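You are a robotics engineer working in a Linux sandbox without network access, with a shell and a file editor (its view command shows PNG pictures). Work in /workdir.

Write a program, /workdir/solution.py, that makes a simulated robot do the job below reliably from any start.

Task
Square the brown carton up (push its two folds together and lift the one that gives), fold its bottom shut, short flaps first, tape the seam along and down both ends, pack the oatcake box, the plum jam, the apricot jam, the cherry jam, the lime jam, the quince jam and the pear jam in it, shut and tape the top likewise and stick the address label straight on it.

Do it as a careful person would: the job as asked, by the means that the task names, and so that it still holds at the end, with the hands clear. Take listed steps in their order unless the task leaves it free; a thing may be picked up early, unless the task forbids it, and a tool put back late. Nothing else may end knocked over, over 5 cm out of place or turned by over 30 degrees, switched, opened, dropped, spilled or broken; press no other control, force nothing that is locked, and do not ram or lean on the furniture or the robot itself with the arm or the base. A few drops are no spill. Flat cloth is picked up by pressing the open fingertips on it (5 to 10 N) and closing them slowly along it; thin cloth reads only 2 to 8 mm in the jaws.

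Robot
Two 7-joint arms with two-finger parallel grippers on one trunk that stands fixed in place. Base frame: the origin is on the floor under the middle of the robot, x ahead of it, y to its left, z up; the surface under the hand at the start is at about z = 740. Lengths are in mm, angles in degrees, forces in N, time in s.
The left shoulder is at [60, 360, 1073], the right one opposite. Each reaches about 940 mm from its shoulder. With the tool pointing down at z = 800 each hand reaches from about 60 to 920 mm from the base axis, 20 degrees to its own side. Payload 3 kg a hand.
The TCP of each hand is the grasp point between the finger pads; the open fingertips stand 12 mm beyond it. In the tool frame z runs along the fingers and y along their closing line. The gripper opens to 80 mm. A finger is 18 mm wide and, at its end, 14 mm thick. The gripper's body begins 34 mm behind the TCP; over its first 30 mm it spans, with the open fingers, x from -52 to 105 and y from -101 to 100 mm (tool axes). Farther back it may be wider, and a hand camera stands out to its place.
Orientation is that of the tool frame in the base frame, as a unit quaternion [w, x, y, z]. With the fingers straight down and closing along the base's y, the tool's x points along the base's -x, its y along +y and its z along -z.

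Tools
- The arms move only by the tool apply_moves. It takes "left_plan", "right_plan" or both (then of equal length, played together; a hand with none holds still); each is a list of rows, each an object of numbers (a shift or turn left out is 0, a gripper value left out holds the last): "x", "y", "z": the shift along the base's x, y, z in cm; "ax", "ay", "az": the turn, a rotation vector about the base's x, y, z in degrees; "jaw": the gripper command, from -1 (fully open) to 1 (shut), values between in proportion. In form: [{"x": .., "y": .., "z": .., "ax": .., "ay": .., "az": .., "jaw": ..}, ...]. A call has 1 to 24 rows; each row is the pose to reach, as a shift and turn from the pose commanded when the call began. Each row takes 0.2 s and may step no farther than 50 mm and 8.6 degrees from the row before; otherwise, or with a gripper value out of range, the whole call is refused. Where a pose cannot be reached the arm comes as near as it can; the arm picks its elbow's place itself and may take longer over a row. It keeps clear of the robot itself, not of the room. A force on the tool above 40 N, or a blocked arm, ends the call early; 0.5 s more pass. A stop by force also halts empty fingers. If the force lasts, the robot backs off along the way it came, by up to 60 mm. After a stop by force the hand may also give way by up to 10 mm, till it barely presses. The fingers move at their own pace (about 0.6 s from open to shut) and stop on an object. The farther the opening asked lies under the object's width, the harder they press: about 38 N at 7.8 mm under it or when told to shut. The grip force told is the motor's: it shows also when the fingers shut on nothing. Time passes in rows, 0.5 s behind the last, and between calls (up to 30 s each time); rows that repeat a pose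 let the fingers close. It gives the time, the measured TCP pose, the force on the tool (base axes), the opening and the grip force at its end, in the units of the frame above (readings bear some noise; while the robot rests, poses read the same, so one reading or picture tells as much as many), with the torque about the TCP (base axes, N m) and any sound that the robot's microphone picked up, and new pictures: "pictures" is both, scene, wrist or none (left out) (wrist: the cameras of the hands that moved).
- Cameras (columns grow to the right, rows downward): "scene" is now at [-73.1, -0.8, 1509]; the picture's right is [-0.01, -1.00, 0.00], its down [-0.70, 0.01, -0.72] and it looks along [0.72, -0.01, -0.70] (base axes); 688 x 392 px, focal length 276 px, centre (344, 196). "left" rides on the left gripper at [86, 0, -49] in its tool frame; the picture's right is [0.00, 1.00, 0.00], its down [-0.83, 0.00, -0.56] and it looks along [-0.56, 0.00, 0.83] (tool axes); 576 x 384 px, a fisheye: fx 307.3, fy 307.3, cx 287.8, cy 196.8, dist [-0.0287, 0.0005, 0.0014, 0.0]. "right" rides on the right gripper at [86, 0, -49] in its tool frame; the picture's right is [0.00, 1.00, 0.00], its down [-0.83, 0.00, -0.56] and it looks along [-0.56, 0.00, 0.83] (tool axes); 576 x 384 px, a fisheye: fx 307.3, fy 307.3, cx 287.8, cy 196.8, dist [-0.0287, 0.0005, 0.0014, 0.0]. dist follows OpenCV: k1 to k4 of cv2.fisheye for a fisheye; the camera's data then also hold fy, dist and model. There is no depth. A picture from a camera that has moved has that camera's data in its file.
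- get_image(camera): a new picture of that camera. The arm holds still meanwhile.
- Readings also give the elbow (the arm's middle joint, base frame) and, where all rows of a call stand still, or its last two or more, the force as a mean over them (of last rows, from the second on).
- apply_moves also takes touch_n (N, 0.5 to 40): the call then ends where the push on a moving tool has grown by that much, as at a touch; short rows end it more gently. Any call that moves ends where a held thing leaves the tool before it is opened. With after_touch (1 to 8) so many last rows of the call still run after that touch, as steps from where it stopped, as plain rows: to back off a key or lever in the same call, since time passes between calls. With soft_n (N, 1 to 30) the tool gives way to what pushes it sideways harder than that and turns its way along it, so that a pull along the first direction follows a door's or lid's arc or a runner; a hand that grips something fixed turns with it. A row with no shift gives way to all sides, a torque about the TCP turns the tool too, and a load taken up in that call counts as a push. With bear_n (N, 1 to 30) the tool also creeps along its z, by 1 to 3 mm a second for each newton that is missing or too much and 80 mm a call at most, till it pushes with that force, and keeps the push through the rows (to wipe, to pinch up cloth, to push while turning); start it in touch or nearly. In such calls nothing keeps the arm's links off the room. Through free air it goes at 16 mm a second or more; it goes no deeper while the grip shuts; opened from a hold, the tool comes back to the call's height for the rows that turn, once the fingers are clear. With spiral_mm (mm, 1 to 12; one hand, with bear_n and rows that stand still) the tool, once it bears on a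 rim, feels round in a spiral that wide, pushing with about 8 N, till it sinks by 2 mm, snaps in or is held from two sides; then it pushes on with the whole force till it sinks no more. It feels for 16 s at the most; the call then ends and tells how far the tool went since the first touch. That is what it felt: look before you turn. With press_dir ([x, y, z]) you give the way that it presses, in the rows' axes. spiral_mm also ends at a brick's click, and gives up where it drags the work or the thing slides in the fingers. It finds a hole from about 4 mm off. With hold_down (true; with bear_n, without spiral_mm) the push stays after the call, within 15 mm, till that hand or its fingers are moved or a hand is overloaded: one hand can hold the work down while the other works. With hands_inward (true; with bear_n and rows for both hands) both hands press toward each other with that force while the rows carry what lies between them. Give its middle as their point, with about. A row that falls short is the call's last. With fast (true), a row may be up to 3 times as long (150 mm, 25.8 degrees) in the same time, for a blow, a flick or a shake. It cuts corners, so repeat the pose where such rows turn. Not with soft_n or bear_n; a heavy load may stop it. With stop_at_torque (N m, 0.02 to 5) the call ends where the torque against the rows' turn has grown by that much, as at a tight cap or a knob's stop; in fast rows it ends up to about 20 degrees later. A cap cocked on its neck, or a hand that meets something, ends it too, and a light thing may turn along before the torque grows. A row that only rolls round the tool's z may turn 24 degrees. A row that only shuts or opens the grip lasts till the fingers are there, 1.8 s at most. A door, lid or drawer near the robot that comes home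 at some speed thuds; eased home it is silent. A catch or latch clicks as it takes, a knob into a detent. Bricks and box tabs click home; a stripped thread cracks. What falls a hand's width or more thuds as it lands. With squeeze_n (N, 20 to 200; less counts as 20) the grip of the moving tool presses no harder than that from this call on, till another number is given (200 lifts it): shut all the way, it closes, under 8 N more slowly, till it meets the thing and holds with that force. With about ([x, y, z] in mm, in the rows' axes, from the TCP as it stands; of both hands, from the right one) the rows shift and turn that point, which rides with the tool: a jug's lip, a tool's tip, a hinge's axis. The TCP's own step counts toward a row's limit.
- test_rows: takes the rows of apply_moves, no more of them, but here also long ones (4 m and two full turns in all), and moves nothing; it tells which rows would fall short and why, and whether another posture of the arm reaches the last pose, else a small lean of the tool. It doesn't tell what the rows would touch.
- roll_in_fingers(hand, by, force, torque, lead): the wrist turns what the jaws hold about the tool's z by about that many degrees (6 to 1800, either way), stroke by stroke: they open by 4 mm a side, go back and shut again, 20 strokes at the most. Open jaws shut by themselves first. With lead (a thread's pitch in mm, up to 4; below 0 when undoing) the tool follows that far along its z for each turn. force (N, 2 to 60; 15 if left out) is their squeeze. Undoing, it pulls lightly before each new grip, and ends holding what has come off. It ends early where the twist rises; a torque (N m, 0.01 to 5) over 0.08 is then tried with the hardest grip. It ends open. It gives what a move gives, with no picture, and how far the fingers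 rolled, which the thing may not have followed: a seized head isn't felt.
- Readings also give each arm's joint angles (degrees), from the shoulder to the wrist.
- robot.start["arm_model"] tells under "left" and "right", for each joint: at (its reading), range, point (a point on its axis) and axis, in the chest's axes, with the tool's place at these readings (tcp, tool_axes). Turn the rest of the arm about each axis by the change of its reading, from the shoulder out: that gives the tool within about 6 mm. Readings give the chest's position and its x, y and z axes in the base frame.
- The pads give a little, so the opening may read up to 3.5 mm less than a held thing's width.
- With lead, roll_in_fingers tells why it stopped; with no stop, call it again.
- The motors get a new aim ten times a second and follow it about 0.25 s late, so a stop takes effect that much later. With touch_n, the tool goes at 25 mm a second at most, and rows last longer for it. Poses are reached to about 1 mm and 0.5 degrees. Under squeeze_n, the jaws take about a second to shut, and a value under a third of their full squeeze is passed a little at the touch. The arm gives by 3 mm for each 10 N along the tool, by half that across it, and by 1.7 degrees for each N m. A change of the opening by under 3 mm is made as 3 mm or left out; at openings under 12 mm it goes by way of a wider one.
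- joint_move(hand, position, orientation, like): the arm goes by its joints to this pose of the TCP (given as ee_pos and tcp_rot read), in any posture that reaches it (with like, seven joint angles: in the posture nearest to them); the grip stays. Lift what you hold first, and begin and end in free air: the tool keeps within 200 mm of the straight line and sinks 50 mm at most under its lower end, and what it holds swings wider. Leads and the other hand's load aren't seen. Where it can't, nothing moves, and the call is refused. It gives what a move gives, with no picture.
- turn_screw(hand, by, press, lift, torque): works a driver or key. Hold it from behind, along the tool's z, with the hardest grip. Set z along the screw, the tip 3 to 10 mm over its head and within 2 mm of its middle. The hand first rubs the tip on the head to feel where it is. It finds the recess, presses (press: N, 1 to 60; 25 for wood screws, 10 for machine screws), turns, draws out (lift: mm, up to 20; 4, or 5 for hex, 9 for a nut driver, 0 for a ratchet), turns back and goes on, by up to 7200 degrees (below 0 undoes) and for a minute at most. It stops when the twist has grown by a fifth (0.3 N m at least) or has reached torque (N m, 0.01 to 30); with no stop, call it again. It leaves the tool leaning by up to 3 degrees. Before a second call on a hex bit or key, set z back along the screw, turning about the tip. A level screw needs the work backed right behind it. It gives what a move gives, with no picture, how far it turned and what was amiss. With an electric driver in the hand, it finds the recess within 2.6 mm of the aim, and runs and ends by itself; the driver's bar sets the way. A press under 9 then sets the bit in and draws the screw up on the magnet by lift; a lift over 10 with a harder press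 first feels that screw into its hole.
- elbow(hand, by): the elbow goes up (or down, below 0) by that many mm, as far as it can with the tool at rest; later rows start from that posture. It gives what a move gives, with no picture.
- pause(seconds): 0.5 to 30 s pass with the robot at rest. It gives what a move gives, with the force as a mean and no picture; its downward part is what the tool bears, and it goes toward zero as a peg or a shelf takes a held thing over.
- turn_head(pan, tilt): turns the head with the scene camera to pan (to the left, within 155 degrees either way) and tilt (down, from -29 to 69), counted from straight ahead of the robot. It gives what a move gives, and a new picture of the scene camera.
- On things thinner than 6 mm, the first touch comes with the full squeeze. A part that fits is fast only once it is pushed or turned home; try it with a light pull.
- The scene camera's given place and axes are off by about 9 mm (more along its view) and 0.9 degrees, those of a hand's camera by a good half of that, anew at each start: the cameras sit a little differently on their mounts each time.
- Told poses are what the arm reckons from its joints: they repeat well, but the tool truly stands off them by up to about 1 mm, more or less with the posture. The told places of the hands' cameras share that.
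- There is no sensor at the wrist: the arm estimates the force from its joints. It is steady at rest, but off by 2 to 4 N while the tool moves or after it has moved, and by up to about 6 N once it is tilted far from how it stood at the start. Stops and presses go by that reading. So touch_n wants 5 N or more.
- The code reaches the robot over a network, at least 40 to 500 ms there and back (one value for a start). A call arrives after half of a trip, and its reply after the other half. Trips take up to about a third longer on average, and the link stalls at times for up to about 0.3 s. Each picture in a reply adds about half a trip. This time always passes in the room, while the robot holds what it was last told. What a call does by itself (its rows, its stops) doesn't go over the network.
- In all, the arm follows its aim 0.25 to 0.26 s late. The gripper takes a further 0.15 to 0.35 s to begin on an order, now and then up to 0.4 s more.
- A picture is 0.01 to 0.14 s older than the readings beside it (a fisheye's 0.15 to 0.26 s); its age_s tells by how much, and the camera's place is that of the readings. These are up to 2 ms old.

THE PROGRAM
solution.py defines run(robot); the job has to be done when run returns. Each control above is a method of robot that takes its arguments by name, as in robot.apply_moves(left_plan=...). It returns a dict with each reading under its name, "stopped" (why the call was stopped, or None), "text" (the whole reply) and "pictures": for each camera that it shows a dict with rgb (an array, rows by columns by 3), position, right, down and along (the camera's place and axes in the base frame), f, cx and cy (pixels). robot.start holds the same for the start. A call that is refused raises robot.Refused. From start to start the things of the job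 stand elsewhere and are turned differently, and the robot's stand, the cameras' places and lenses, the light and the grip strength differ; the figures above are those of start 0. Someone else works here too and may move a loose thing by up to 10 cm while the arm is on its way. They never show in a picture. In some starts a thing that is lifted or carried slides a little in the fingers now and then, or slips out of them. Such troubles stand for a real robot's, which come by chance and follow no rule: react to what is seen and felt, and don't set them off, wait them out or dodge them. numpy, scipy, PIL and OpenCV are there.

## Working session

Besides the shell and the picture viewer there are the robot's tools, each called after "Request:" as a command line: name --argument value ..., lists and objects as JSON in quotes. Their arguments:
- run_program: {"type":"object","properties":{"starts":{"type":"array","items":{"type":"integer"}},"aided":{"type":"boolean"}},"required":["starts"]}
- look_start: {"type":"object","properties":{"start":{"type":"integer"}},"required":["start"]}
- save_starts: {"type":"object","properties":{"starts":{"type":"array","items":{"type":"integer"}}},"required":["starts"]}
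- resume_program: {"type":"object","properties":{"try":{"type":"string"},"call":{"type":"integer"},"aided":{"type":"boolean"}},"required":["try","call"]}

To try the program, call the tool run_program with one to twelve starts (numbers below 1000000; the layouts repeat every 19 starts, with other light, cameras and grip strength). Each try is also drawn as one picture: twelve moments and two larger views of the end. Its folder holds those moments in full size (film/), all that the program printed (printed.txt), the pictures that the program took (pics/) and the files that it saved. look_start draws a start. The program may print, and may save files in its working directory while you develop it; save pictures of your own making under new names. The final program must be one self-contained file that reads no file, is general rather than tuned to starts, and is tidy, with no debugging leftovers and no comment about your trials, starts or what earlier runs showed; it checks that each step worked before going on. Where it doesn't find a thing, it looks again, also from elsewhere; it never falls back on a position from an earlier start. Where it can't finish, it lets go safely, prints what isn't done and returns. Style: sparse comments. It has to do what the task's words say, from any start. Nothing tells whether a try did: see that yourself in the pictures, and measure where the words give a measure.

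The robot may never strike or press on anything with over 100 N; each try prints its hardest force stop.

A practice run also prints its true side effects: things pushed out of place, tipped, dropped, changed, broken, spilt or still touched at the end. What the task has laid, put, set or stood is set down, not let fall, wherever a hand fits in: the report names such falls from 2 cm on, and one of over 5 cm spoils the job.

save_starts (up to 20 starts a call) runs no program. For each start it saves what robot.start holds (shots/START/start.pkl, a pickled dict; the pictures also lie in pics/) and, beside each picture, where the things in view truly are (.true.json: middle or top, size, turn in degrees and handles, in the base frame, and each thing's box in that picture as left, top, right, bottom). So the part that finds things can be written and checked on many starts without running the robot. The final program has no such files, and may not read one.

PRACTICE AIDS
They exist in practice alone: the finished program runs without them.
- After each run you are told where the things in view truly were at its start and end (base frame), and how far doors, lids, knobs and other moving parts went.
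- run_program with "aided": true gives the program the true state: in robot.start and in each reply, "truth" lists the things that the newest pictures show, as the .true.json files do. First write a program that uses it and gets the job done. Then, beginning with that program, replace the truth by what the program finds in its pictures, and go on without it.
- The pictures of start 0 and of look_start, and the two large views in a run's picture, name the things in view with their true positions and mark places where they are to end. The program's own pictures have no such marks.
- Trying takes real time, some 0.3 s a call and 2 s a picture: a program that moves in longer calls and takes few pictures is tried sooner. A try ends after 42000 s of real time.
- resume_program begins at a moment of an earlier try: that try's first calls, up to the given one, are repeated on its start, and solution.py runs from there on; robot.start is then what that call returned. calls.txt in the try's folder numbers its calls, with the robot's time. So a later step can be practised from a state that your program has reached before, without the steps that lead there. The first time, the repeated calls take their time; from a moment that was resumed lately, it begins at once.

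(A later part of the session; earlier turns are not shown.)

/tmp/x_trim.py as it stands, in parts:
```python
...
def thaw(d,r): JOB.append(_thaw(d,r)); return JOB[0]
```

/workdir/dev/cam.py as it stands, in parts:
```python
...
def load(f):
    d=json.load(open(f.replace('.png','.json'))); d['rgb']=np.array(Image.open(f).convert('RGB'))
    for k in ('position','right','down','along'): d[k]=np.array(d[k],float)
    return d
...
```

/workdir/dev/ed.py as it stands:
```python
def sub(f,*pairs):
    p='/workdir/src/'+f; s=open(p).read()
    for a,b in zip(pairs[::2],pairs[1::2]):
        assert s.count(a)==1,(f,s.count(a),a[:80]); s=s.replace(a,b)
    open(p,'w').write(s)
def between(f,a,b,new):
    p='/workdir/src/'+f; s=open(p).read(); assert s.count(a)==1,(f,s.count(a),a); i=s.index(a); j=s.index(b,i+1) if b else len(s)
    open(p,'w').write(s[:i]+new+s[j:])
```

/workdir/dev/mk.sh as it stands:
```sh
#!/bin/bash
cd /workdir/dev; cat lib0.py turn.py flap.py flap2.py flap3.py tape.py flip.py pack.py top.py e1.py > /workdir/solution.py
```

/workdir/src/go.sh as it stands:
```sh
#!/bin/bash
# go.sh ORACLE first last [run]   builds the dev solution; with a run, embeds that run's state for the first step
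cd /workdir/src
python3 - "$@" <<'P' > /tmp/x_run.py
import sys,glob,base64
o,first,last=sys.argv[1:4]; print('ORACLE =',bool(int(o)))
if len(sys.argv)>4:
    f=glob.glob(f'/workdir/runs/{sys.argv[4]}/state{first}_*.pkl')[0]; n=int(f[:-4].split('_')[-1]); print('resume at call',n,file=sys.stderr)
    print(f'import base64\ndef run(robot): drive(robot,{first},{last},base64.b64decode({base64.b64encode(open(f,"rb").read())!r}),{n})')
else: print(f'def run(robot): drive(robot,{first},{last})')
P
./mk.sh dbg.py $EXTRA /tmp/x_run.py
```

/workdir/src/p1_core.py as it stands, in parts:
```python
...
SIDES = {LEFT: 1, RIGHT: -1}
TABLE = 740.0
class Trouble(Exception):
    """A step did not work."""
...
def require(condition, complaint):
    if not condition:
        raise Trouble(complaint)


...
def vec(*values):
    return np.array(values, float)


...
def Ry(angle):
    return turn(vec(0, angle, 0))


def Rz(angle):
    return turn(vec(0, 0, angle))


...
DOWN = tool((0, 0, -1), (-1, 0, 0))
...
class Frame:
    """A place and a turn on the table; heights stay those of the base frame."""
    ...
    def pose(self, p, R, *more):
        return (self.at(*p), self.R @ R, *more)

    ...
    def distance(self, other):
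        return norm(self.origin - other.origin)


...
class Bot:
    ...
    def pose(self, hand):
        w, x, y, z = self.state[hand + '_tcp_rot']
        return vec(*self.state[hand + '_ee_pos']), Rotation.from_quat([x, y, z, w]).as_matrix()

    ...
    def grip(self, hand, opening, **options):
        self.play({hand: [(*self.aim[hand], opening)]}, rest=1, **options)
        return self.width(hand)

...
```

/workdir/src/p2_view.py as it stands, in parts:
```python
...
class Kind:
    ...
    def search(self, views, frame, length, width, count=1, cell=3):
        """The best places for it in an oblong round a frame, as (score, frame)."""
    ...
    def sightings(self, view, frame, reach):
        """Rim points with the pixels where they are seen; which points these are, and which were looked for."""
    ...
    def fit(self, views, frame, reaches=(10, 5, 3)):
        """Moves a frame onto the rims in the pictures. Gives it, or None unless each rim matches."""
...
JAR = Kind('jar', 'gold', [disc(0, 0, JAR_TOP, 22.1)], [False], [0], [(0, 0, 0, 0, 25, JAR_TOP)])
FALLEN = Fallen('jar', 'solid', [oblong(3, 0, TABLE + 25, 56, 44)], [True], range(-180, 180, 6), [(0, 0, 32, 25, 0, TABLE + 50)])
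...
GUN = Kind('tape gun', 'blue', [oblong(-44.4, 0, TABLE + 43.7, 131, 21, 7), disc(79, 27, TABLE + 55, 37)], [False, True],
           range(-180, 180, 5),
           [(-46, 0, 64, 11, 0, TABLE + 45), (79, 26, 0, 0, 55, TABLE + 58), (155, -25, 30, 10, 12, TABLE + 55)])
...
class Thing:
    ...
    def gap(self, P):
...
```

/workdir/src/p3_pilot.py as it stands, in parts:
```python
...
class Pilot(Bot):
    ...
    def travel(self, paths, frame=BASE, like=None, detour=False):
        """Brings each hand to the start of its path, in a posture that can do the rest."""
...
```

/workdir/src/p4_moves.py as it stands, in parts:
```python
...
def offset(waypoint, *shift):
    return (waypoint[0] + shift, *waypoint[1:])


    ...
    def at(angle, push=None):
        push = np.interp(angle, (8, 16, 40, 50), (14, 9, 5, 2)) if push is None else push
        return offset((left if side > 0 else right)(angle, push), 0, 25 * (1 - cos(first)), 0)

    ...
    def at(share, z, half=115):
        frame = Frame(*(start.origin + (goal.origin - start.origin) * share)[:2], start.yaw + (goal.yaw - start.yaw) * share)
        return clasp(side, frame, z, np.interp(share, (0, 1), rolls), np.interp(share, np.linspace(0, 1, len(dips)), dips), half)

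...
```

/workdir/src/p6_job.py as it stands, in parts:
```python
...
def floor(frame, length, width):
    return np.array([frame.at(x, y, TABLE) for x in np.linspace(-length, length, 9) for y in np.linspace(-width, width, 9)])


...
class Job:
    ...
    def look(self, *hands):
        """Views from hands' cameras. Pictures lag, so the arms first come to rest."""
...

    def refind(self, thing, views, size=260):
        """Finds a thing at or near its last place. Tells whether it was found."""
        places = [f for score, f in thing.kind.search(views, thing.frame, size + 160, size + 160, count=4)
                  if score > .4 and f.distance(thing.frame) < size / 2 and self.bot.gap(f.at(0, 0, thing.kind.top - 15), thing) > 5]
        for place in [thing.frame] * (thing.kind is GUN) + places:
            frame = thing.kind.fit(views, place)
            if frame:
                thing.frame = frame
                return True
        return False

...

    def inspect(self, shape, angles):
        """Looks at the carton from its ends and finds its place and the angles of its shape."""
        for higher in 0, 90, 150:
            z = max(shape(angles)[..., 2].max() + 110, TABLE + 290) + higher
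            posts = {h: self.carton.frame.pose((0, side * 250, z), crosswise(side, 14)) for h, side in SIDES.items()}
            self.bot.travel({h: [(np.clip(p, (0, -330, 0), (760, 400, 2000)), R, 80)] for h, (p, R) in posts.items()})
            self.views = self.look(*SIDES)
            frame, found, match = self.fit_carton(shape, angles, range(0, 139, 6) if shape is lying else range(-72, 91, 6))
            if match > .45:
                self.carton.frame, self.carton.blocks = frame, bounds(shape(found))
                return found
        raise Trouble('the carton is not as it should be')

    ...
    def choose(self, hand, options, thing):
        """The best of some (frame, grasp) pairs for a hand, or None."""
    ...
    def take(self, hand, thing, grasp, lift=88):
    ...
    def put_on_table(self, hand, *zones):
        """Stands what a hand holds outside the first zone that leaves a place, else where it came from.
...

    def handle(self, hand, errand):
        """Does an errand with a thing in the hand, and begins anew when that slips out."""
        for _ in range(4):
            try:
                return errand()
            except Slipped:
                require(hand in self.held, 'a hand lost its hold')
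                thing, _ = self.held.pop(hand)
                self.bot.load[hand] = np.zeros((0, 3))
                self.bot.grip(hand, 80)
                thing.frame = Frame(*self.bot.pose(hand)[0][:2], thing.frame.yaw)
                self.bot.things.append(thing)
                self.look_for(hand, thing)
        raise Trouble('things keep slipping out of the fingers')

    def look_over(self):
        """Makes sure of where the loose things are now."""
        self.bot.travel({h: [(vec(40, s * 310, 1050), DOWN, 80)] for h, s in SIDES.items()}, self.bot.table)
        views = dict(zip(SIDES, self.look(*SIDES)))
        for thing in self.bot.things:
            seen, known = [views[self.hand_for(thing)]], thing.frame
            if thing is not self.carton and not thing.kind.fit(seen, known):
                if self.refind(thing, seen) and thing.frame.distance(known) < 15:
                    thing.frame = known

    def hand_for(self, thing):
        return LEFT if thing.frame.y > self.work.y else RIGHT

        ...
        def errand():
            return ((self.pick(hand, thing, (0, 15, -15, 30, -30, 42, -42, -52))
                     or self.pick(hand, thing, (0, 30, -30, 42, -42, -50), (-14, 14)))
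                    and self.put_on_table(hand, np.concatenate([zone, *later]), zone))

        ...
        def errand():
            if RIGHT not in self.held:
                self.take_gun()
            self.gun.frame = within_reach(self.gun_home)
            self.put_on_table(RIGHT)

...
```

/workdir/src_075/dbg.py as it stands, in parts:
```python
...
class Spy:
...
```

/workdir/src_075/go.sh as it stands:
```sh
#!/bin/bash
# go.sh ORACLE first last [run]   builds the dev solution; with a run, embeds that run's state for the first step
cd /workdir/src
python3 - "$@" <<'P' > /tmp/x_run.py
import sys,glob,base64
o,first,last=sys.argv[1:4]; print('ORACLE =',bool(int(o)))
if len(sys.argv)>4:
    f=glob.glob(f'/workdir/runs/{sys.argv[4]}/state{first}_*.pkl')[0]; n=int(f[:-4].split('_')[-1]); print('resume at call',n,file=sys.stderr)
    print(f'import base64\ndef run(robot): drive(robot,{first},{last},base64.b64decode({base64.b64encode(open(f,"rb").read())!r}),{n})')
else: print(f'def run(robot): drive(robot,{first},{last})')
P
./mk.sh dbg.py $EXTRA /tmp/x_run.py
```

```bash
cd /workdir/dev; cat > e.py <<'P'
from ed import *
between('p6_job.py','    def refind(self','    def inspect(self','''    def sightings(self, kind, thing, views, size):
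        """Places near a thing's last one that look like a kind and are not taken, as (score, frame)."""
        return [(score, f) for score, f in kind.search(views, thing.frame, size + 160, size + 160, count=4)
                if score > .4 and f.distance(thing.frame) < size / 2 and self.bot.gap(f.at(0, 0, kind.top - 15), thing) > 5]

    def refind(self, thing, views, size=260):
        """Finds a thing at or near its last place. Tells whether it was found."""
        for place in [thing.frame] * (thing.kind is GUN) + [f for _, f in self.sightings(thing.kind, thing, views, size)]:
            frame = thing.kind.fit(views, place)
            if frame:
                thing.frame = frame
                return True
        return False

    def find_fallen(self, jar, views):
        for score, frame in self.sightings(FALLEN, jar, views, 400):
            if score > max(.65, JAR.search(views, frame, 120, 120)[0][0]):
                jar.frame = frame
                return True
        return False

    def look_at(self, hand, frame, z, back, yaw):
        self.bot.travel({hand: [(vec(min(frame.x - back, 760), np.clip(frame.y, -380, 440), z), Rz(yaw) @ DOWN, 80)]})
        return self.look(hand)

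    def look_for(self, hand, thing):
        """Looks for a thing from several sides, and stands it up if it is a jar that has fallen over."""
        for post in (960, 50, 0), (1040, 110, 30), (1040, 110, -30):
            views = self.look_at(hand, thing.frame, *post)
            if thing.kind is JAR and self.find_fallen(thing, views):
                views = self.look_at(hand, thing.frame, 960, 0, 0)
                if self.find_fallen(thing, views) and self.stand_up(hand, thing):
                    return
            elif self.refind(thing, views, 400):
                return
        raise Trouble(f'the {thing.name} is not to be found')

''')
between('p6_job.py','    def handle(self','    def look_over(self','''    def stand_up(self, hand, jar):
        options = [(jar.frame, (vec(12, 0, TABLE + 25), Ry(lean) @ Rz(yaw) @ DOWN, opening))
                   for opening in (80, 68) for lean, yaw in ((48, 0), (35, 180), (25, 180))]
        choice = self.choose(hand, options, jar)
        require(choice, f'the {jar.name} has fallen out of reach')
        _, R, opening = grasp = choice[1]
        self.bot.travel({hand: [offset(grasp, 0, 0, z) for z in (60, 0, 60)]}, jar.frame)
        if not self.take(hand, jar, grasp):
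            return False
        self.held[hand] = jar, (vec(0, 0, TABLE + 44), Ry(-90) @ R, opening)
        self.put_on_table(hand, floor(self.work, 110, 200))
        return True

    def handle(self, hand, errand):
        """Does an errand with a thing in the hand, and begins anew when that slips out."""
        lost = None
        for _ in range(5):
            try:
                if lost:
                    self.look_for(hand, lost)
                return errand()
            except Slipped:
                require(hand in self.held, 'a hand lost its hold')
                lost, _ = self.held.pop(hand)
                self.bot.load[hand] = np.zeros((0, 3))
                self.bot.grip(hand, 80)
                lost.frame = Frame(*self.bot.pose(hand)[0][:2], lost.frame.yaw)
                self.bot.things.append(lost)
        raise Trouble('things keep slipping out of the fingers')

''')
P
python3 e.py; cd ../src; cat > x_up.py <<'P'
def drive(robot,first,last,state=None,n=0):
    r=Spy(robot,191); job=thaw(state,r); bot=job.bot
    for h in SIDES: bot.aim[h]=bot.pose(h)
    T={'plum':(823,432),'apricot':(570,243),'cherry':(602,351),'lime':(583,-328),'quince':(601,-499),'pear':(701,-299)} if abs(job.goods[1].frame.x-765)<9 else {'plum':(636,365),'apricot':(623,539),'cherry':(671,243),'lime':(618,-308),'quince':(636,-392),'pear':(767,-287)}
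    for jar in job.goods[1:]: jar.frame=Frame(*T[jar.name[:-4]],0)
    for jar in job.goods[1:]:
        hand=job.hand_for(jar)
        try:
            job.handle(hand,lambda: job.look_for(hand,jar)); job.look_at(hand,jar.frame,960,50,0); print(jar.name,jar.frame.origin,r.T[jar.name])
        except Trouble as e:
            print(jar.name,e,jar.frame.origin,jar.frame.yaw)
            if job.held: break
P
EXTRA=x_up.py ./go.sh 0 1 1 085_start19
```

```text
resume at call 20
```

Request:
resume_program --try "085_start19" --call 191 --aided true

```text
start 19: the program ran to its end; ended at 389 s after 63 calls; force stops 0; side effects: none; picture: runs/086_start19/film.png
truly, at the start (base frame, mm): oatcake box middle [719.0, 250.0, 770.0], turned 57.0 degrees; brown carton inside top [675.0, 70.0, 828.0], turned -90.0 degrees; plum jam middle [765.0, 368.0, 772.0], turned 77.0 degrees; apricot jam middle [563.0, 234.0, 772.0], turned 22.0 degrees; cherry jam middle [625.0, 432.0, 772.0], turned -41.0 degrees; lime jam middle [599.0, -341.0, 772.0], turned 100.0 degrees; quince jam middle [593.0, -466.0, 772.0], turned -20.0 degrees; pear jam middle [690.0, -287.0, 772.0], turned -75.0 degrees; address label middle [845.0, 295.0, 815.0], turned -90.0 degrees; brown carton back bottom flap middle [626.0, -100.0, 752.0], turned to 0.0 degrees (shut 90.0, open 0.0); brown carton back wall middle [720.0, -100.0, 752.0], turned to 178.0 degrees (shut 90.0, open 0.0); brown carton left bottom flap middle [630.0, 105.0, 749.0], turned to 0.0 degrees (shut 90.0, open 0.0); brown carton front bottom flap middle [626.0, 70.0, 742.0], turned to 0.0 degrees (shut 90.0, open 0.0); brown carton back top flap middle [814.0, -100.0, 752.0], turned to 0.0 degrees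 (shut 90.0, open 0.0); brown carton left wall middle [720.0, 105.0, 749.0], turned to 2.0 degrees (shut 90.0, open 0.0)
truly, at the end (base frame, mm): brown carton middle [720.0, 70.0, 742.0], turned -90.0 degrees; oatcake box middle [719.0, 250.0, 770.0], turned 57.0 degrees; brown carton inside top [675.0, 70.0, 828.0], turned -90.0 degrees; plum jam middle [823.0, 432.0, 764.0], turned -107.0 degrees; apricot jam middle [570.0, 243.0, 764.0], turned -178.0 degrees; cherry jam middle [602.0, 351.0, 765.0], turned -86.0 degrees; lime jam middle [584.0, -375.0, 772.0], turned -152.0 degrees; quince jam middle [601.0, -499.0, 765.0], turned -85.0 degrees; pear jam middle [681.0, -314.0, 772.0], turned -105.0 degrees; address label middle [845.0, 295.0, 815.0], turned -90.0 degrees; brown carton right bottom flap middle [630.0, -135.0, 745.0], turned to -0.0 degrees (shut 90.0, open 0.0); brown carton right wall middle [720.0, -135.0, 745.0], turned to 2.0 degrees (shut 90.0, open 0.0); brown carton back bottom flap middle [626.0, -100.0, 752.0], turned to 0.0 degrees (shut 90.0, open 0.0); blue tape gun middle [833.0, -370.0, 769.0], turned 14.0 degrees; brown carton back wall middle [720.0, -100.0, 752.0], turned to 178.0 degrees (shut 90.0, open 0.0); brown carton left bottom flap middle [630.0, 105.0, 749.0], turned to 0.0 degrees (shut 90.0, open 0.0)
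truly, parts that move: brown carton back bottom flap turns from 90 (shut) to 0 (open) degrees: 0 at the start, 0 to 0 on the way, 0 at the end; brown carton back wall turns from 90 (shut) to 0 (open) degrees: 178 at the start, 178 to 178 on the way, 178 at the end; brown carton left bottom flap turns from 90 (shut) to 0 (open) degrees: 0 at the start, 0 to 0 on the way, 0 at the end; brown carton front bottom flap turns from 90 (shut) to 0 (open) degrees: 0 at the start, 0 to 0 on the way, 0 at the end; brown carton back top flap turns from 90 (shut) to 0 (open) degrees: 0 at the start, 0 to 0 on the way, 0 at the end; brown carton left wall turns from 90 (shut) to 0 (open) degrees: 2 at the start, 2 to 2 on the way, 2 at the end; brown carton left top flap turns from 90 (shut) to 0 (open) degrees: 0 at the start, 0 to 0 on the way, 0 at the end; brown carton front top flap turns from 90 (shut) to 0 (open) degrees: 0 at the start, 0 to 0 on the way, 0 at the end
plum jam no safe way for the arm [823. 432.   0.] 0.0
apricot jam the apricot jam has fallen out of reach [569.8 244.8   0. ] 90.0
cherry jam the cherry jam has fallen out of reach [604.9 353.5   0. ] -174.0
lime jam [ 584. -375.    0.] {'name': 'lime jam', 'centre': [584.0, -375.0, 772.0], 'size': [50.0, 50.0, 64.0], 'yaw': -152.0, 'tilt': 0, 'foot_top_z': [740.0, 804.0]}
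quince jam the quince jam has fallen out of reach [ 603.9 -499.8    0. ] -180.0
pear jam [ 680. -315.    0.] {'name': 'pear jam', 'centre': [681.0, -314.0, 772.0], 'size': [50.0, 50.0, 64.0], 'yaw': -105.0, 'tilt': 0, 'foot_top_z': [740.0, 804.0]}
```

```bash
cd /workdir/src; wc -l p*.py; cat go.sh mk.sh; ls; ls /workdir | tail -20
```

```text
  296 p1_core.py
  310 p2_view.py
  175 p3_pilot.py
  218 p4_moves.py
  117 p5_carton.py
  724 p6_job.py
 1840 total
#!/bin/bash
# go.sh ORACLE first last [run]   builds the dev solution; with a run, embeds that run's state for the first step
cd /workdir/src
python3 - "$@" <<'P' > /tmp/x_run.py
import sys,glob,base64
o,first,last=sys.argv[1:4]; print('ORACLE =',bool(int(o)))
if len(sys.argv)>4:
    f=glob.glob(f'/workdir/runs/{sys.argv[4]}/state{first}_*.pkl')[0]; n=int(f[:-4].split('_')[-1]); print('resume at call',n,file=sys.stderr)
    print(f'import base64\ndef run(robot): drive(robot,{first},{last},base64.b64decode({base64.b64encode(open(f,"rb").read())!r}),{n})')
else: print(f'def run(robot): drive(robot,{first},{last})')
P
./mk.sh dbg.py $EXTRA /tmp/x_run.py
#!/bin/bash
cd /workdir/src; cat p[0-9]_*.py "$@" > /workdir/solution.py; python3 -m py_compile /workdir/solution.py
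dbg.py
go.sh
mk.sh
p1_core.py
p2_view.py
p3_pilot.py
p4_moves.py
p5_carton.py
p6_job.py
x_card.py
x_lay.py
x_survey.py
x_tuck.py
x_up.py
__pycache__
dev
pics
runs
shots
solution.py
src
src_075
start0
v
```

```bash
cd /workdir/src; sed -n 1,420p p6_job.py
```

```text
# ---------------------------------------------------------------- the job

SURVEY = ((20, 300, 1080, 0, 0), (130, 220, 1040, 55, 8), (100, 370, 940, 0, 8),
          (170, 340, 1080, -90, 12), (240, 330, 1020, -170, 8))
CAMERA = vec(86, 0, -49)
SHOULDERS = {h: vec(60, side * 360, 1073) for h, side in SIDES.items()}
TURN_UP = dict(low=TABLE + 88.5, high=TABLE + 135.5, rolls=(30, -60), dips=(12, 12), carry=TABLE + 172)
TURN_OVER = dict(low=TABLE + 107, high=TABLE + 82, rolls=(180, 0), dips=(-12, -3, -.1, -.1, .1, .1, 4, 13), carry=TABLE + 180)
SPREAD, HALF_SHUT, SHUT = [-58, -58, -18, -18], [87, 87, 44, 44], [90] * 4
# Jars at one end of the carton: x, y, the hand's yaw, its pitch on the jar, and the jar's tilt on the way in.
SLOTS = (56, 79, 0, -6, 16), (-56, 79, 180, -6, 16), (0, 72, 0, -12, 0)
TAPING_POSTURE = vec(61, 4, -42, 139, -156, 53, -4)
BY_NECK, BY_TAIL = 14, 28                    # the hand's pitch on the tape gun, to carry it and to drag it


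def stretch(hand, p, R):
    """How far the wrist must at least be from the shoulder; 719 is a straight arm."""
    x, y, z = (p - SHOULDERS[hand]) @ R
    return np.hypot(np.hypot(x, y) - 88, z - 210)


def footprint(frame, path):
    """The places on the table over which a hand comes lower than the goods' tops."""
    P = np.concatenate([frame.points(p + hand_points(w) @ R.T) for p, R, w in path])
    return P[P[:, 2] < JAR_TOP + 15] * (1, 1, 0) + UP * TABLE


def floor(frame, length, width):
    return np.array([frame.at(x, y, TABLE) for x in np.linspace(-length, length, 9) for y in np.linspace(-width, width, 9)])


def grasps(kind, pitches, cants=(0,)):
    """Ways to hold a thing, in its own frame."""
    if kind is GUN:
        return [(vec(-80 * (pitch == BY_TAIL), 0, TABLE + 29), Ry(-pitch) @ DOWN, 56) for pitch in pitches]
    return [(Rz(yaw) @ vec(-6 * np.sign(pitch) * (abs(pitch) > 45), 0, kind.top - 3 - np.clip(abs(pitch) - 12, 0, 30) / 6),
             Rz(yaw) @ Rx(cant) @ Ry(-pitch) @ DOWN, opening)
            for opening, pitch, cant, yaw in product((80, 64), pitches, cants, range(0, 360, 10 if kind is JAR else 180))]


def within_reach(gun):
    """Where a tape gun that lies there has to be drawn, along its handle, before it can be lifted."""
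    places = [gun.moved(-d, 0) for d in range(0, 150, 10)]
    return min(places, key=lambda place: max(703, stretch(RIGHT, *place.pose(*grasps(GUN, [BY_NECK])[0])[:2])))


class Job:
    def __init__(self, robot):
        self.robot, self.bot = robot, Pilot(robot)
        self.green, self.mounts = {}, {h: np.zeros(6) for h in SIDES}
        self.held, self.gun_home, self.views = {}, None, []

    # ---- looking

    def look(self, *hands):
        """Views from hands' cameras. Pictures lag, so the arms first come to rest."""
        self.robot.pause(seconds=.5)
        pictures = {h: self.robot.get_image(camera=h)['pictures'][h] for h in hands}
        for h, picture in pictures.items():
            if h not in self.green:
                self.green[h] = table_colour(picture)
        return [View(picture, self.green[h], self.mounts[h]) for h, picture in pictures.items()]

    def survey(self):
        bot = self.bot
        bot.table, bot.half_width = find_table([View(p, table_colour(p), np.zeros(6)) for p in self.robot.start['pictures'].values()])
        views = {h: [] for h in SIDES}
        for shift in (0, 0, 0, 0, 0), (20, -70, 50, 25, 0), (-20, 40, 30, -25, 0):
            for x, y, z, yaw, pitch in np.add(SURVEY, shift):
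                bot.travel({h: [(vec(x, s * y, z), Rz(s * yaw) @ Ry(pitch) @ DOWN, 80)] for h, s in SIDES.items()}, bot.table)
                for h, view in zip(SIDES, self.look(*SIDES)):
                    views[h].append(view)
            if self.take_stock(views):
                return self.settle()
        raise Trouble('not all things are in sight')

    def take_stock(self, views):
        """Finds the things of the job in both hands' views. Tells whether all are there."""
        bot, every = self.bot, views[LEFT] + views[RIGHT]
        area = bot.table.moved(300, 0), 760, 1240
        self.box, self.label, self.gun, self.carton = (Thing(k, k.search(every, *area)[0][1]) for k in (BOX, LABEL, GUN, FLAT))
        bot.things = [self.box, self.label, self.gun, self.carton]

        def lids():
            found = JAR.search(every, bot.table.moved(230, 0), 500, 1200, count=12)
            return [Frame(f.x, f.y, 0) for score, f in found if score > .4 and bot.gap(f.at(0, 0, TABLE)) > 12]

        self.mounts = calibrate(views, lids()[:6])
        bot.table, bot.half_width = find_table(every)
        jars = [Thing(JAR, f) for f in (JAR.fit(every, f) for f in lids()) if f][:6]
        frames = [thing.kind.fit(every, thing.frame) for thing in bot.things]
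        if len(jars) < 6 or None in frames:
            return False
        for thing, frame in zip(bot.things, frames):
            thing.frame = frame
        self.goods = [self.box] + name_jams(every, jars)
        bot.things += jars
        return True

    def settle(self):
        x = self.bot.table.x + 92
        y = -3 - .6 * (x - 620)
        spare = np.clip(y - self.bot.table.y + self.bot.half_width - 475, 0, 25)
        self.work = Frame(x, y - spare, -6 - spare / 6)
        self.slide = self.best_slide()

    def sightings(self, kind, thing, views, size):
        """Places near a thing's last one that look like a kind and are not taken, as (score, frame)."""
        return [(score, f) for score, f in kind.search(views, thing.frame, size + 160, size + 160, count=4)
                if score > .4 and f.distance(thing.frame) < size / 2 and self.bot.gap(f.at(0, 0, kind.top - 15), thing) > 5]

    def refind(self, thing, views, size=260):
        """Finds a thing at or near its last place. Tells whether it was found."""
        for place in [thing.frame] * (thing.kind is GUN) + [f for _, f in self.sightings(thing.kind, thing, views, size)]:
            frame = thing.kind.fit(views, place)
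            if frame:
                thing.frame = frame
                return True
        return False

    def find_fallen(self, jar, views):
        for score, frame in self.sightings(FALLEN, jar, views, 400):
            if score > max(.65, JAR.search(views, frame, 120, 120)[0][0]):
                jar.frame = frame
                return True
        return False

    def look_at(self, hand, frame, z, back, yaw):
        self.bot.travel({hand: [(vec(min(frame.x - back, 760), np.clip(frame.y, -380, 440), z), Rz(yaw) @ DOWN, 80)]})
        return self.look(hand)

    def look_for(self, hand, thing):
        """Looks for a thing from several sides, and stands it up if it is a jar that has fallen over."""
        for post in (960, 50, 0), (1040, 110, 30), (1040, 110, -30):
            views = self.look_at(hand, thing.frame, *post)
            if thing.kind is JAR and self.find_fallen(thing, views):
                views = self.look_at(hand, thing.frame, 960, 0, 0)
                if self.find_fallen(thing, views) and self.stand_up(hand, thing):
                    return
            elif self.refind(thing, views, 400):
                return
        raise Trouble(f'the {thing.name} is not to be found')

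    def inspect(self, shape, angles):
        """Looks at the carton from its ends and finds its place and the angles of its shape."""
        for higher in 0, 90, 150:
            z = max(shape(angles)[..., 2].max() + 110, TABLE + 290) + higher
            posts = {h: self.carton.frame.pose((0, side * 250, z), crosswise(side, 14)) for h, side in SIDES.items()}
            self.bot.travel({h: [(np.clip(p, (0, -330, 0), (760, 400, 2000)), R, 80)] for h, (p, R) in posts.items()})
            self.views = self.look(*SIDES)
            frame, found, match = self.fit_carton(shape, angles, range(0, 139, 6) if shape is lying else range(-72, 91, 6))
            if match > .45:
                self.carton.frame, self.carton.blocks = frame, bounds(shape(found))
                return found
        raise Trouble('the carton is not as it should be')

    def fit_carton(self, shape, angles, choices=()):
        return fit_carton(self.views, self.carton.frame, shape, angles, choices)

    # ---- picking and placing

    def choose(self, hand, options, thing):
        """The best of some (frame, grasp) pairs for a hand, or None."""
        bot, ranked = self.bot, []
        for rank, (frame, grasp) in enumerate(options):
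            p, R, opening = frame.pose(*grasp)
            room = min(bot.room_along(hand, [(p + UP * z, R) for z in (0, 20, 50, 100)], opening=opening, skip=thing),
                       (p + BODY @ R.T)[:, 2].min() - TABLE - 10)
            twist = abs(lean_and_yaw(hand, R) - lean_and_yaw(hand, bot.aim[hand][1]))[2]
            if room > 2 and stretch(hand, p, R) < 716:
                ranked.append((min(room, 20) - max(0, stretch(hand, p, R) - 670) / 3 - twist / 25
                               - norm(lean_and_yaw(hand, R)[:2]) / 3 + opening / 4, rank))
        best = [options[rank] for _, rank in sorted(ranked, reverse=True)[:16]]
        for first_try in True, False:
            for frame, grasp in best:
                if bot.plan(hand, [frame.pose(*offset(grasp, 0, 0, z)) for z in (45, 0, 45)]).margin > 5:
                    return frame, grasp
            if best and first_try:
                bot.draw_back(hand)
        return None

    def pick(self, hand, thing, pitches, cants=(0,), lift=88):
        """Looks at a thing from close by and takes it. Tells if there was a way to."""
        bot = self.bot
        for _ in range(6):
            choice = self.choose(hand, [(thing.frame, g) for g in grasps(thing.kind, pitches, cants)], thing)
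            if choice is None:
                return False
            planned, grasp = choice
            bot.travel({hand: [offset(grasp, 0, 0, z) for z in (45, 0, 45)]}, planned)
            height = max(45, 94 - grasp[1][2] @ CAMERA) + 60 * (BY_TAIL in pitches)
            bot.glide({hand: planned.pose(*offset(grasp[:2], 0, 0, height))})
            if not self.refind(thing, self.look(hand)):
                self.look_for(hand, thing)
                continue
            if thing.kind is not GUN:
                thing.frame = thing.frame.moved(0, 0, wrap(planned.yaw - thing.frame.yaw) if thing.kind is JAR
                                                else 180 * round(wrap(planned.yaw - thing.frame.yaw) / 180))
            if thing.frame.distance(planned) < 10 and abs(wrap(thing.frame.yaw - planned.yaw)) < 8:
                if self.take(hand, thing, grasp, lift):
                    return True
        raise Trouble(f'the {thing.name} cannot be picked up')

    def take(self, hand, thing, grasp, lift=88):
        bot = self.bot
        width, squeeze = {BOX: (39, 20), GUN: (22, 200)}.get(thing.kind, (49, 20))
        bot.play({hand: [offset(grasp, 0, 0, 30)]}, thing.frame)
        if bot.feel(hand, thing.frame.at(*grasp[0]), 9) or abs(bot.grip(hand, 0, squeeze_n=squeeze) - width) > 6:
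            bot.grip(hand, grasp[2])
            bot.shift({hand: UP * 45}, step=20)
            return False
        bot.things.remove(thing)
        closing = grasp[1][:, 1]
        grasp = grasp[0], turn(np.degrees(np.cross(closing, unit(closing * (1, 1, 0))))) @ grasp[1], grasp[2]
        self.held[hand] = thing, grasp
        bot.load[hand] = (thing.corners() - grasp[0]) @ grasp[1]
        bot.shift({hand: UP * lift}, step=16)
        return True

    def put(self, hand, frame, pose, way, play, clear, blind):
        """Lowers what a hand holds by some offsets from a pose till it stands, and lets go. Tells if there was room."""
        bot = self.bot
        over = offset(pose[:2], *way[0][:2], clear)
        bot.travel({hand: [over, pose[:2], over]}, frame)
        if blind:
            bot.play({hand: [offset(over, 0, 0, -blind)]}, frame, step=12, rest=1)
        bot.feel(hand, frame.points(pose[0] + way), 7)
        if bot.pose(hand)[0][2] > pose[0][2] + 18:
            bot.play({hand: [over]}, frame, step=20)
            return False
        self.let_go(hand, play, clear)
        return True

    def let_go(self, hand, play, clear):
        bot = self.bot
        bot.grip(hand, min(80, bot.width(hand) + play))
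        del self.held[hand]
        bot.load[hand] = np.zeros((0, 3))
        bot.shift({hand: UP * 30}, step=12)
        bot.shift({hand: UP * (clear - 25)})

    def put_on_table(self, hand, *zones):
        """Stands what a hand holds outside the first zone that leaves a place, else where it came from.
        Tells if it has moved."""
        thing, grasp = self.held[hand]
        for zone in *zones, None:
            places = [thing.frame] if zone is None else self.free_places(hand, thing, zone)
            while choice := self.choose(hand, [(f, (*grasp[:2], self.bot.width(hand) + 18)) for f in places], thing):
                if self.put(hand, choice[0], grasp, [-3 * UP], 14, 88, 0):
                    thing.frame = choice[0]
                    self.bot.things.append(thing)
                    return zone is not None
                places = [f for f in places if f.distance(choice[0]) > 70]
        raise Trouble(f'no place for the {thing.name}')

    def stand_up(self, hand, jar):
        options = [(jar.frame, (vec(12, 0, TABLE + 25), Ry(lean) @ Rz(yaw) @ DOWN, opening))
                   for opening in (80, 68) for lean, yaw in ((48, 0), (35, 180), (25, 180))]
        choice = self.choose(hand, options, jar)
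        require(choice, f'the {jar.name} has fallen out of reach')
        _, R, opening = grasp = choice[1]
        self.bot.travel({hand: [offset(grasp, 0, 0, z) for z in (60, 0, 60)]}, jar.frame)
        if not self.take(hand, jar, grasp):
            return False
        self.held[hand] = jar, (vec(0, 0, TABLE + 44), Ry(-90) @ R, opening)
        self.put_on_table(hand, floor(self.work, 110, 200))
        return True

    def handle(self, hand, errand):
        """Does an errand with a thing in the hand, and begins anew when that slips out."""
        lost = None
        for _ in range(5):
            try:
                if lost:
                    self.look_for(hand, lost)
                return errand()
            except Slipped:
                require(hand in self.held, 'a hand lost its hold')
                lost, _ = self.held.pop(hand)
                self.bot.load[hand] = np.zeros((0, 3))
                self.bot.grip(hand, 80)
                lost.frame = Frame(*self.bot.pose(hand)[0][:2], lost.frame.yaw)
                self.bot.things.append(lost)
        raise Trouble('things keep slipping out of the fingers')

    def look_over(self):
        """Makes sure of where the loose things are now."""
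        self.bot.travel({h: [(vec(40, s * 310, 1050), DOWN, 80)] for h, s in SIDES.items()}, self.bot.table)
        views = dict(zip(SIDES, self.look(*SIDES)))
        for thing in self.bot.things:
            seen, known = [views[self.hand_for(thing)]], thing.frame
            if thing is not self.carton and not thing.kind.fit(seen, known):
                if self.refind(thing, seen) and thing.frame.distance(known) < 15:
                    thing.frame = known

    def hand_for(self, thing):
        return LEFT if thing.frame.y > self.work.y else RIGHT

    def squaring_paths(self, slide):
        """Both hands' waypoints for opening the flat carton and for standing it up."""
        flat = self.carton.frame
        return {h: [flat.pose(*w) for w in sum(opening_legs(side, 0, slide), [])]
                + sum(tumbling_legs(side, flat.moved(*slide).moved(0, -47), self.work, **TURN_UP), [])
                for h, side in SIDES.items()}

    def best_slide(self):
        """How the carton should slide while it is opened, so that the hands reach it and keep off the tools."""
        def cost(slide):
            paths = self.squaring_paths(slide)
            P = footprint(BASE, paths[LEFT] + paths[RIGHT])
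            from_edge = self.bot.table.local(self.carton.frame.moved(*slide).at(0, -47, 0))[0]
            wrists = self.bot.table.local(np.array([p - 295 * R[:, 2] for p, R, _ in paths[LEFT] + paths[RIGHT]]))
            return (max([695] + [stretch(h, *w[:2]) for h in SIDES for w in paths[h]]) + norm(slide) / 100
                    + max(0, abs(wrists[:, 1]).max() + 15 - self.bot.half_width)
                    + max(0, 20 - min(thing.gap(P).min() for thing in (self.gun, self.label))) + max(0, 115 - from_edge))

        if cost((0, 0, 0)) < 698:
            return 0, 0, 0
        return min(product((0, -35, -70), (30, 0, -30, -60, -90, -120), vec(0, -.5, -1) * self.carton.frame.yaw), key=cost)

    def squaring_zone(self):
        P = [footprint(BASE, path) for path in self.squaring_paths(self.slide).values()]
        return np.concatenate(P + [floor(self.carton.frame, 136, 215), floor(self.work, 95, 130),
                                   floor(self.carton.frame.moved(*self.slide).moved(0, -47), 136, 130)])

    def tumbling_zone(self, start, how):
        P = [footprint(BASE, sum(tumbling_legs(side, start, self.work, **how), [])) for side in SIDES.values()]
        return np.concatenate(P + [floor(self.work, 95, 130)])

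    def gun_zone(self):
        near, home = within_reach(self.gun.frame), self.gun_home or self.gun.frame
        drags = [footprint(place, grasps(GUN, [BY_TAIL])) for place in (near, home) if near.distance(home) > 5]
        return np.concatenate([footprint(near, grasps(GUN, [BY_NECK])), *drags])

    def loose(self):
        return [t for t in self.goods if t in self.bot.things]

    def stand_aside(self, thing, zone):
        """Moves a thing out of a zone, if possible to where it may stay till it is packed."""
        hand = self.hand_for(thing)
        later = [self.gun_zone(), self.tumbling_zone(self.work, TURN_OVER)]
        if self.box in self.loose() and thing is not self.box:
            later += [footprint(self.box.frame, grasps(BOX, [0]))]

        def errand():
            return ((self.pick(hand, thing, (0, 15, -15, 30, -30, 42, -42, -52))
                     or self.pick(hand, thing, (0, 30, -30, 42, -42, -50), (-14, 14)))
                    and self.put_on_table(hand, np.concatenate([zone, *later]), zone))

        return self.handle(hand, errand)

    def make_room(self, zone):
        """Stands goods aside that are in a zone, or that will be hard to reach."""
        moved = False
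        for _ in range(14):
            awkward = [t for t in self.loose()
                       if t.gap(zone).min() < 18 or norm((t.frame.origin - SHOULDERS[self.hand_for(t)])[:2]) > 790]
            if awkward:
                moved = any(self.stand_aside(thing, zone) for thing in awkward)
                require(moved, f'the {awkward[0].name} is out of reach')
            elif moved:
                self.look_over()
                moved = False
            else:
                return

    def fetch(self, hand, thing, pitch):
        """Picks a thing up as it has to be held for packing; first moves it or a neighbour if need be."""
        for _ in range(4):
            if self.pick(hand, thing, (pitch,)):
                return
            ring = thing.frame.points(np.r_[disc(0, 0, TABLE, 60)[0], [UP * TABLE]])
            near = sorted(self.loose(), key=lambda t: t.frame.distance(thing.frame))
            if not any(self.stand_aside(t, ring) for t in near[:3]):
                break
        raise Trouble(f'the {thing.name} is out of reach')

    def drag_gun(self, goal):
        """Slides the tape gun by its tail to a place that depends on where it lies."""
        require(self.pick(RIGHT, self.gun, [BY_TAIL], lift=0), 'the tape gun is out of reach')
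        self.gun_home = self.gun_home or self.gun.frame
        place = goal(self.gun.frame)
        self.bot.play({RIGHT: [self.held[RIGHT][1][:2]]}, place, step=10)
        self.let_go(RIGHT, 14, 88)
        self.gun.frame = place
        self.bot.things.append(self.gun)

    def take_gun(self):
        for _ in range(3):
            self.make_room(self.gun_zone())
            if within_reach(self.gun.frame).distance(self.gun.frame):
                self.handle(RIGHT, lambda: self.drag_gun(within_reach))
            if self.pick(RIGHT, self.gun, [BY_NECK]):
                self.gun_home = self.gun_home or self.gun.frame
                return
        raise Trouble('the tape gun is out of reach')

    def return_gun(self):
        def errand():
            if RIGHT not in self.held:
                self.take_gun()
            self.gun.frame = within_reach(self.gun_home)
            self.put_on_table(RIGHT)

        self.handle(RIGHT, errand)
        if self.gun.frame.distance(self.gun_home) > 32:
            self.handle(RIGHT, lambda: self.drag_gun(lambda _: self.gun_home))

    def free_places(self, hand, thing, keep_free):
        """Some good places for a thing on one hand's side, in all its turns."""
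        bot, places = self.bot, []
        foot = thing.corners()[::2]
        for x in np.arange(35, 420, 12):
            for y in np.arange(bot.half_width - 48, -100, -12):
                for yaw in (0,) if thing.kind is JAR else (0, 45, 90, 135):
                    frame = bot.table.moved(x, SIDES[hand] * y, yaw)
                    reach = norm((frame.origin - SHOULDERS[hand])[:2])
                    if reach > 780 or (frame.y > self.work.y) != (hand == LEFT):
                        continue
                    spare = Thing(thing.kind, frame).gap(keep_free).min()
```

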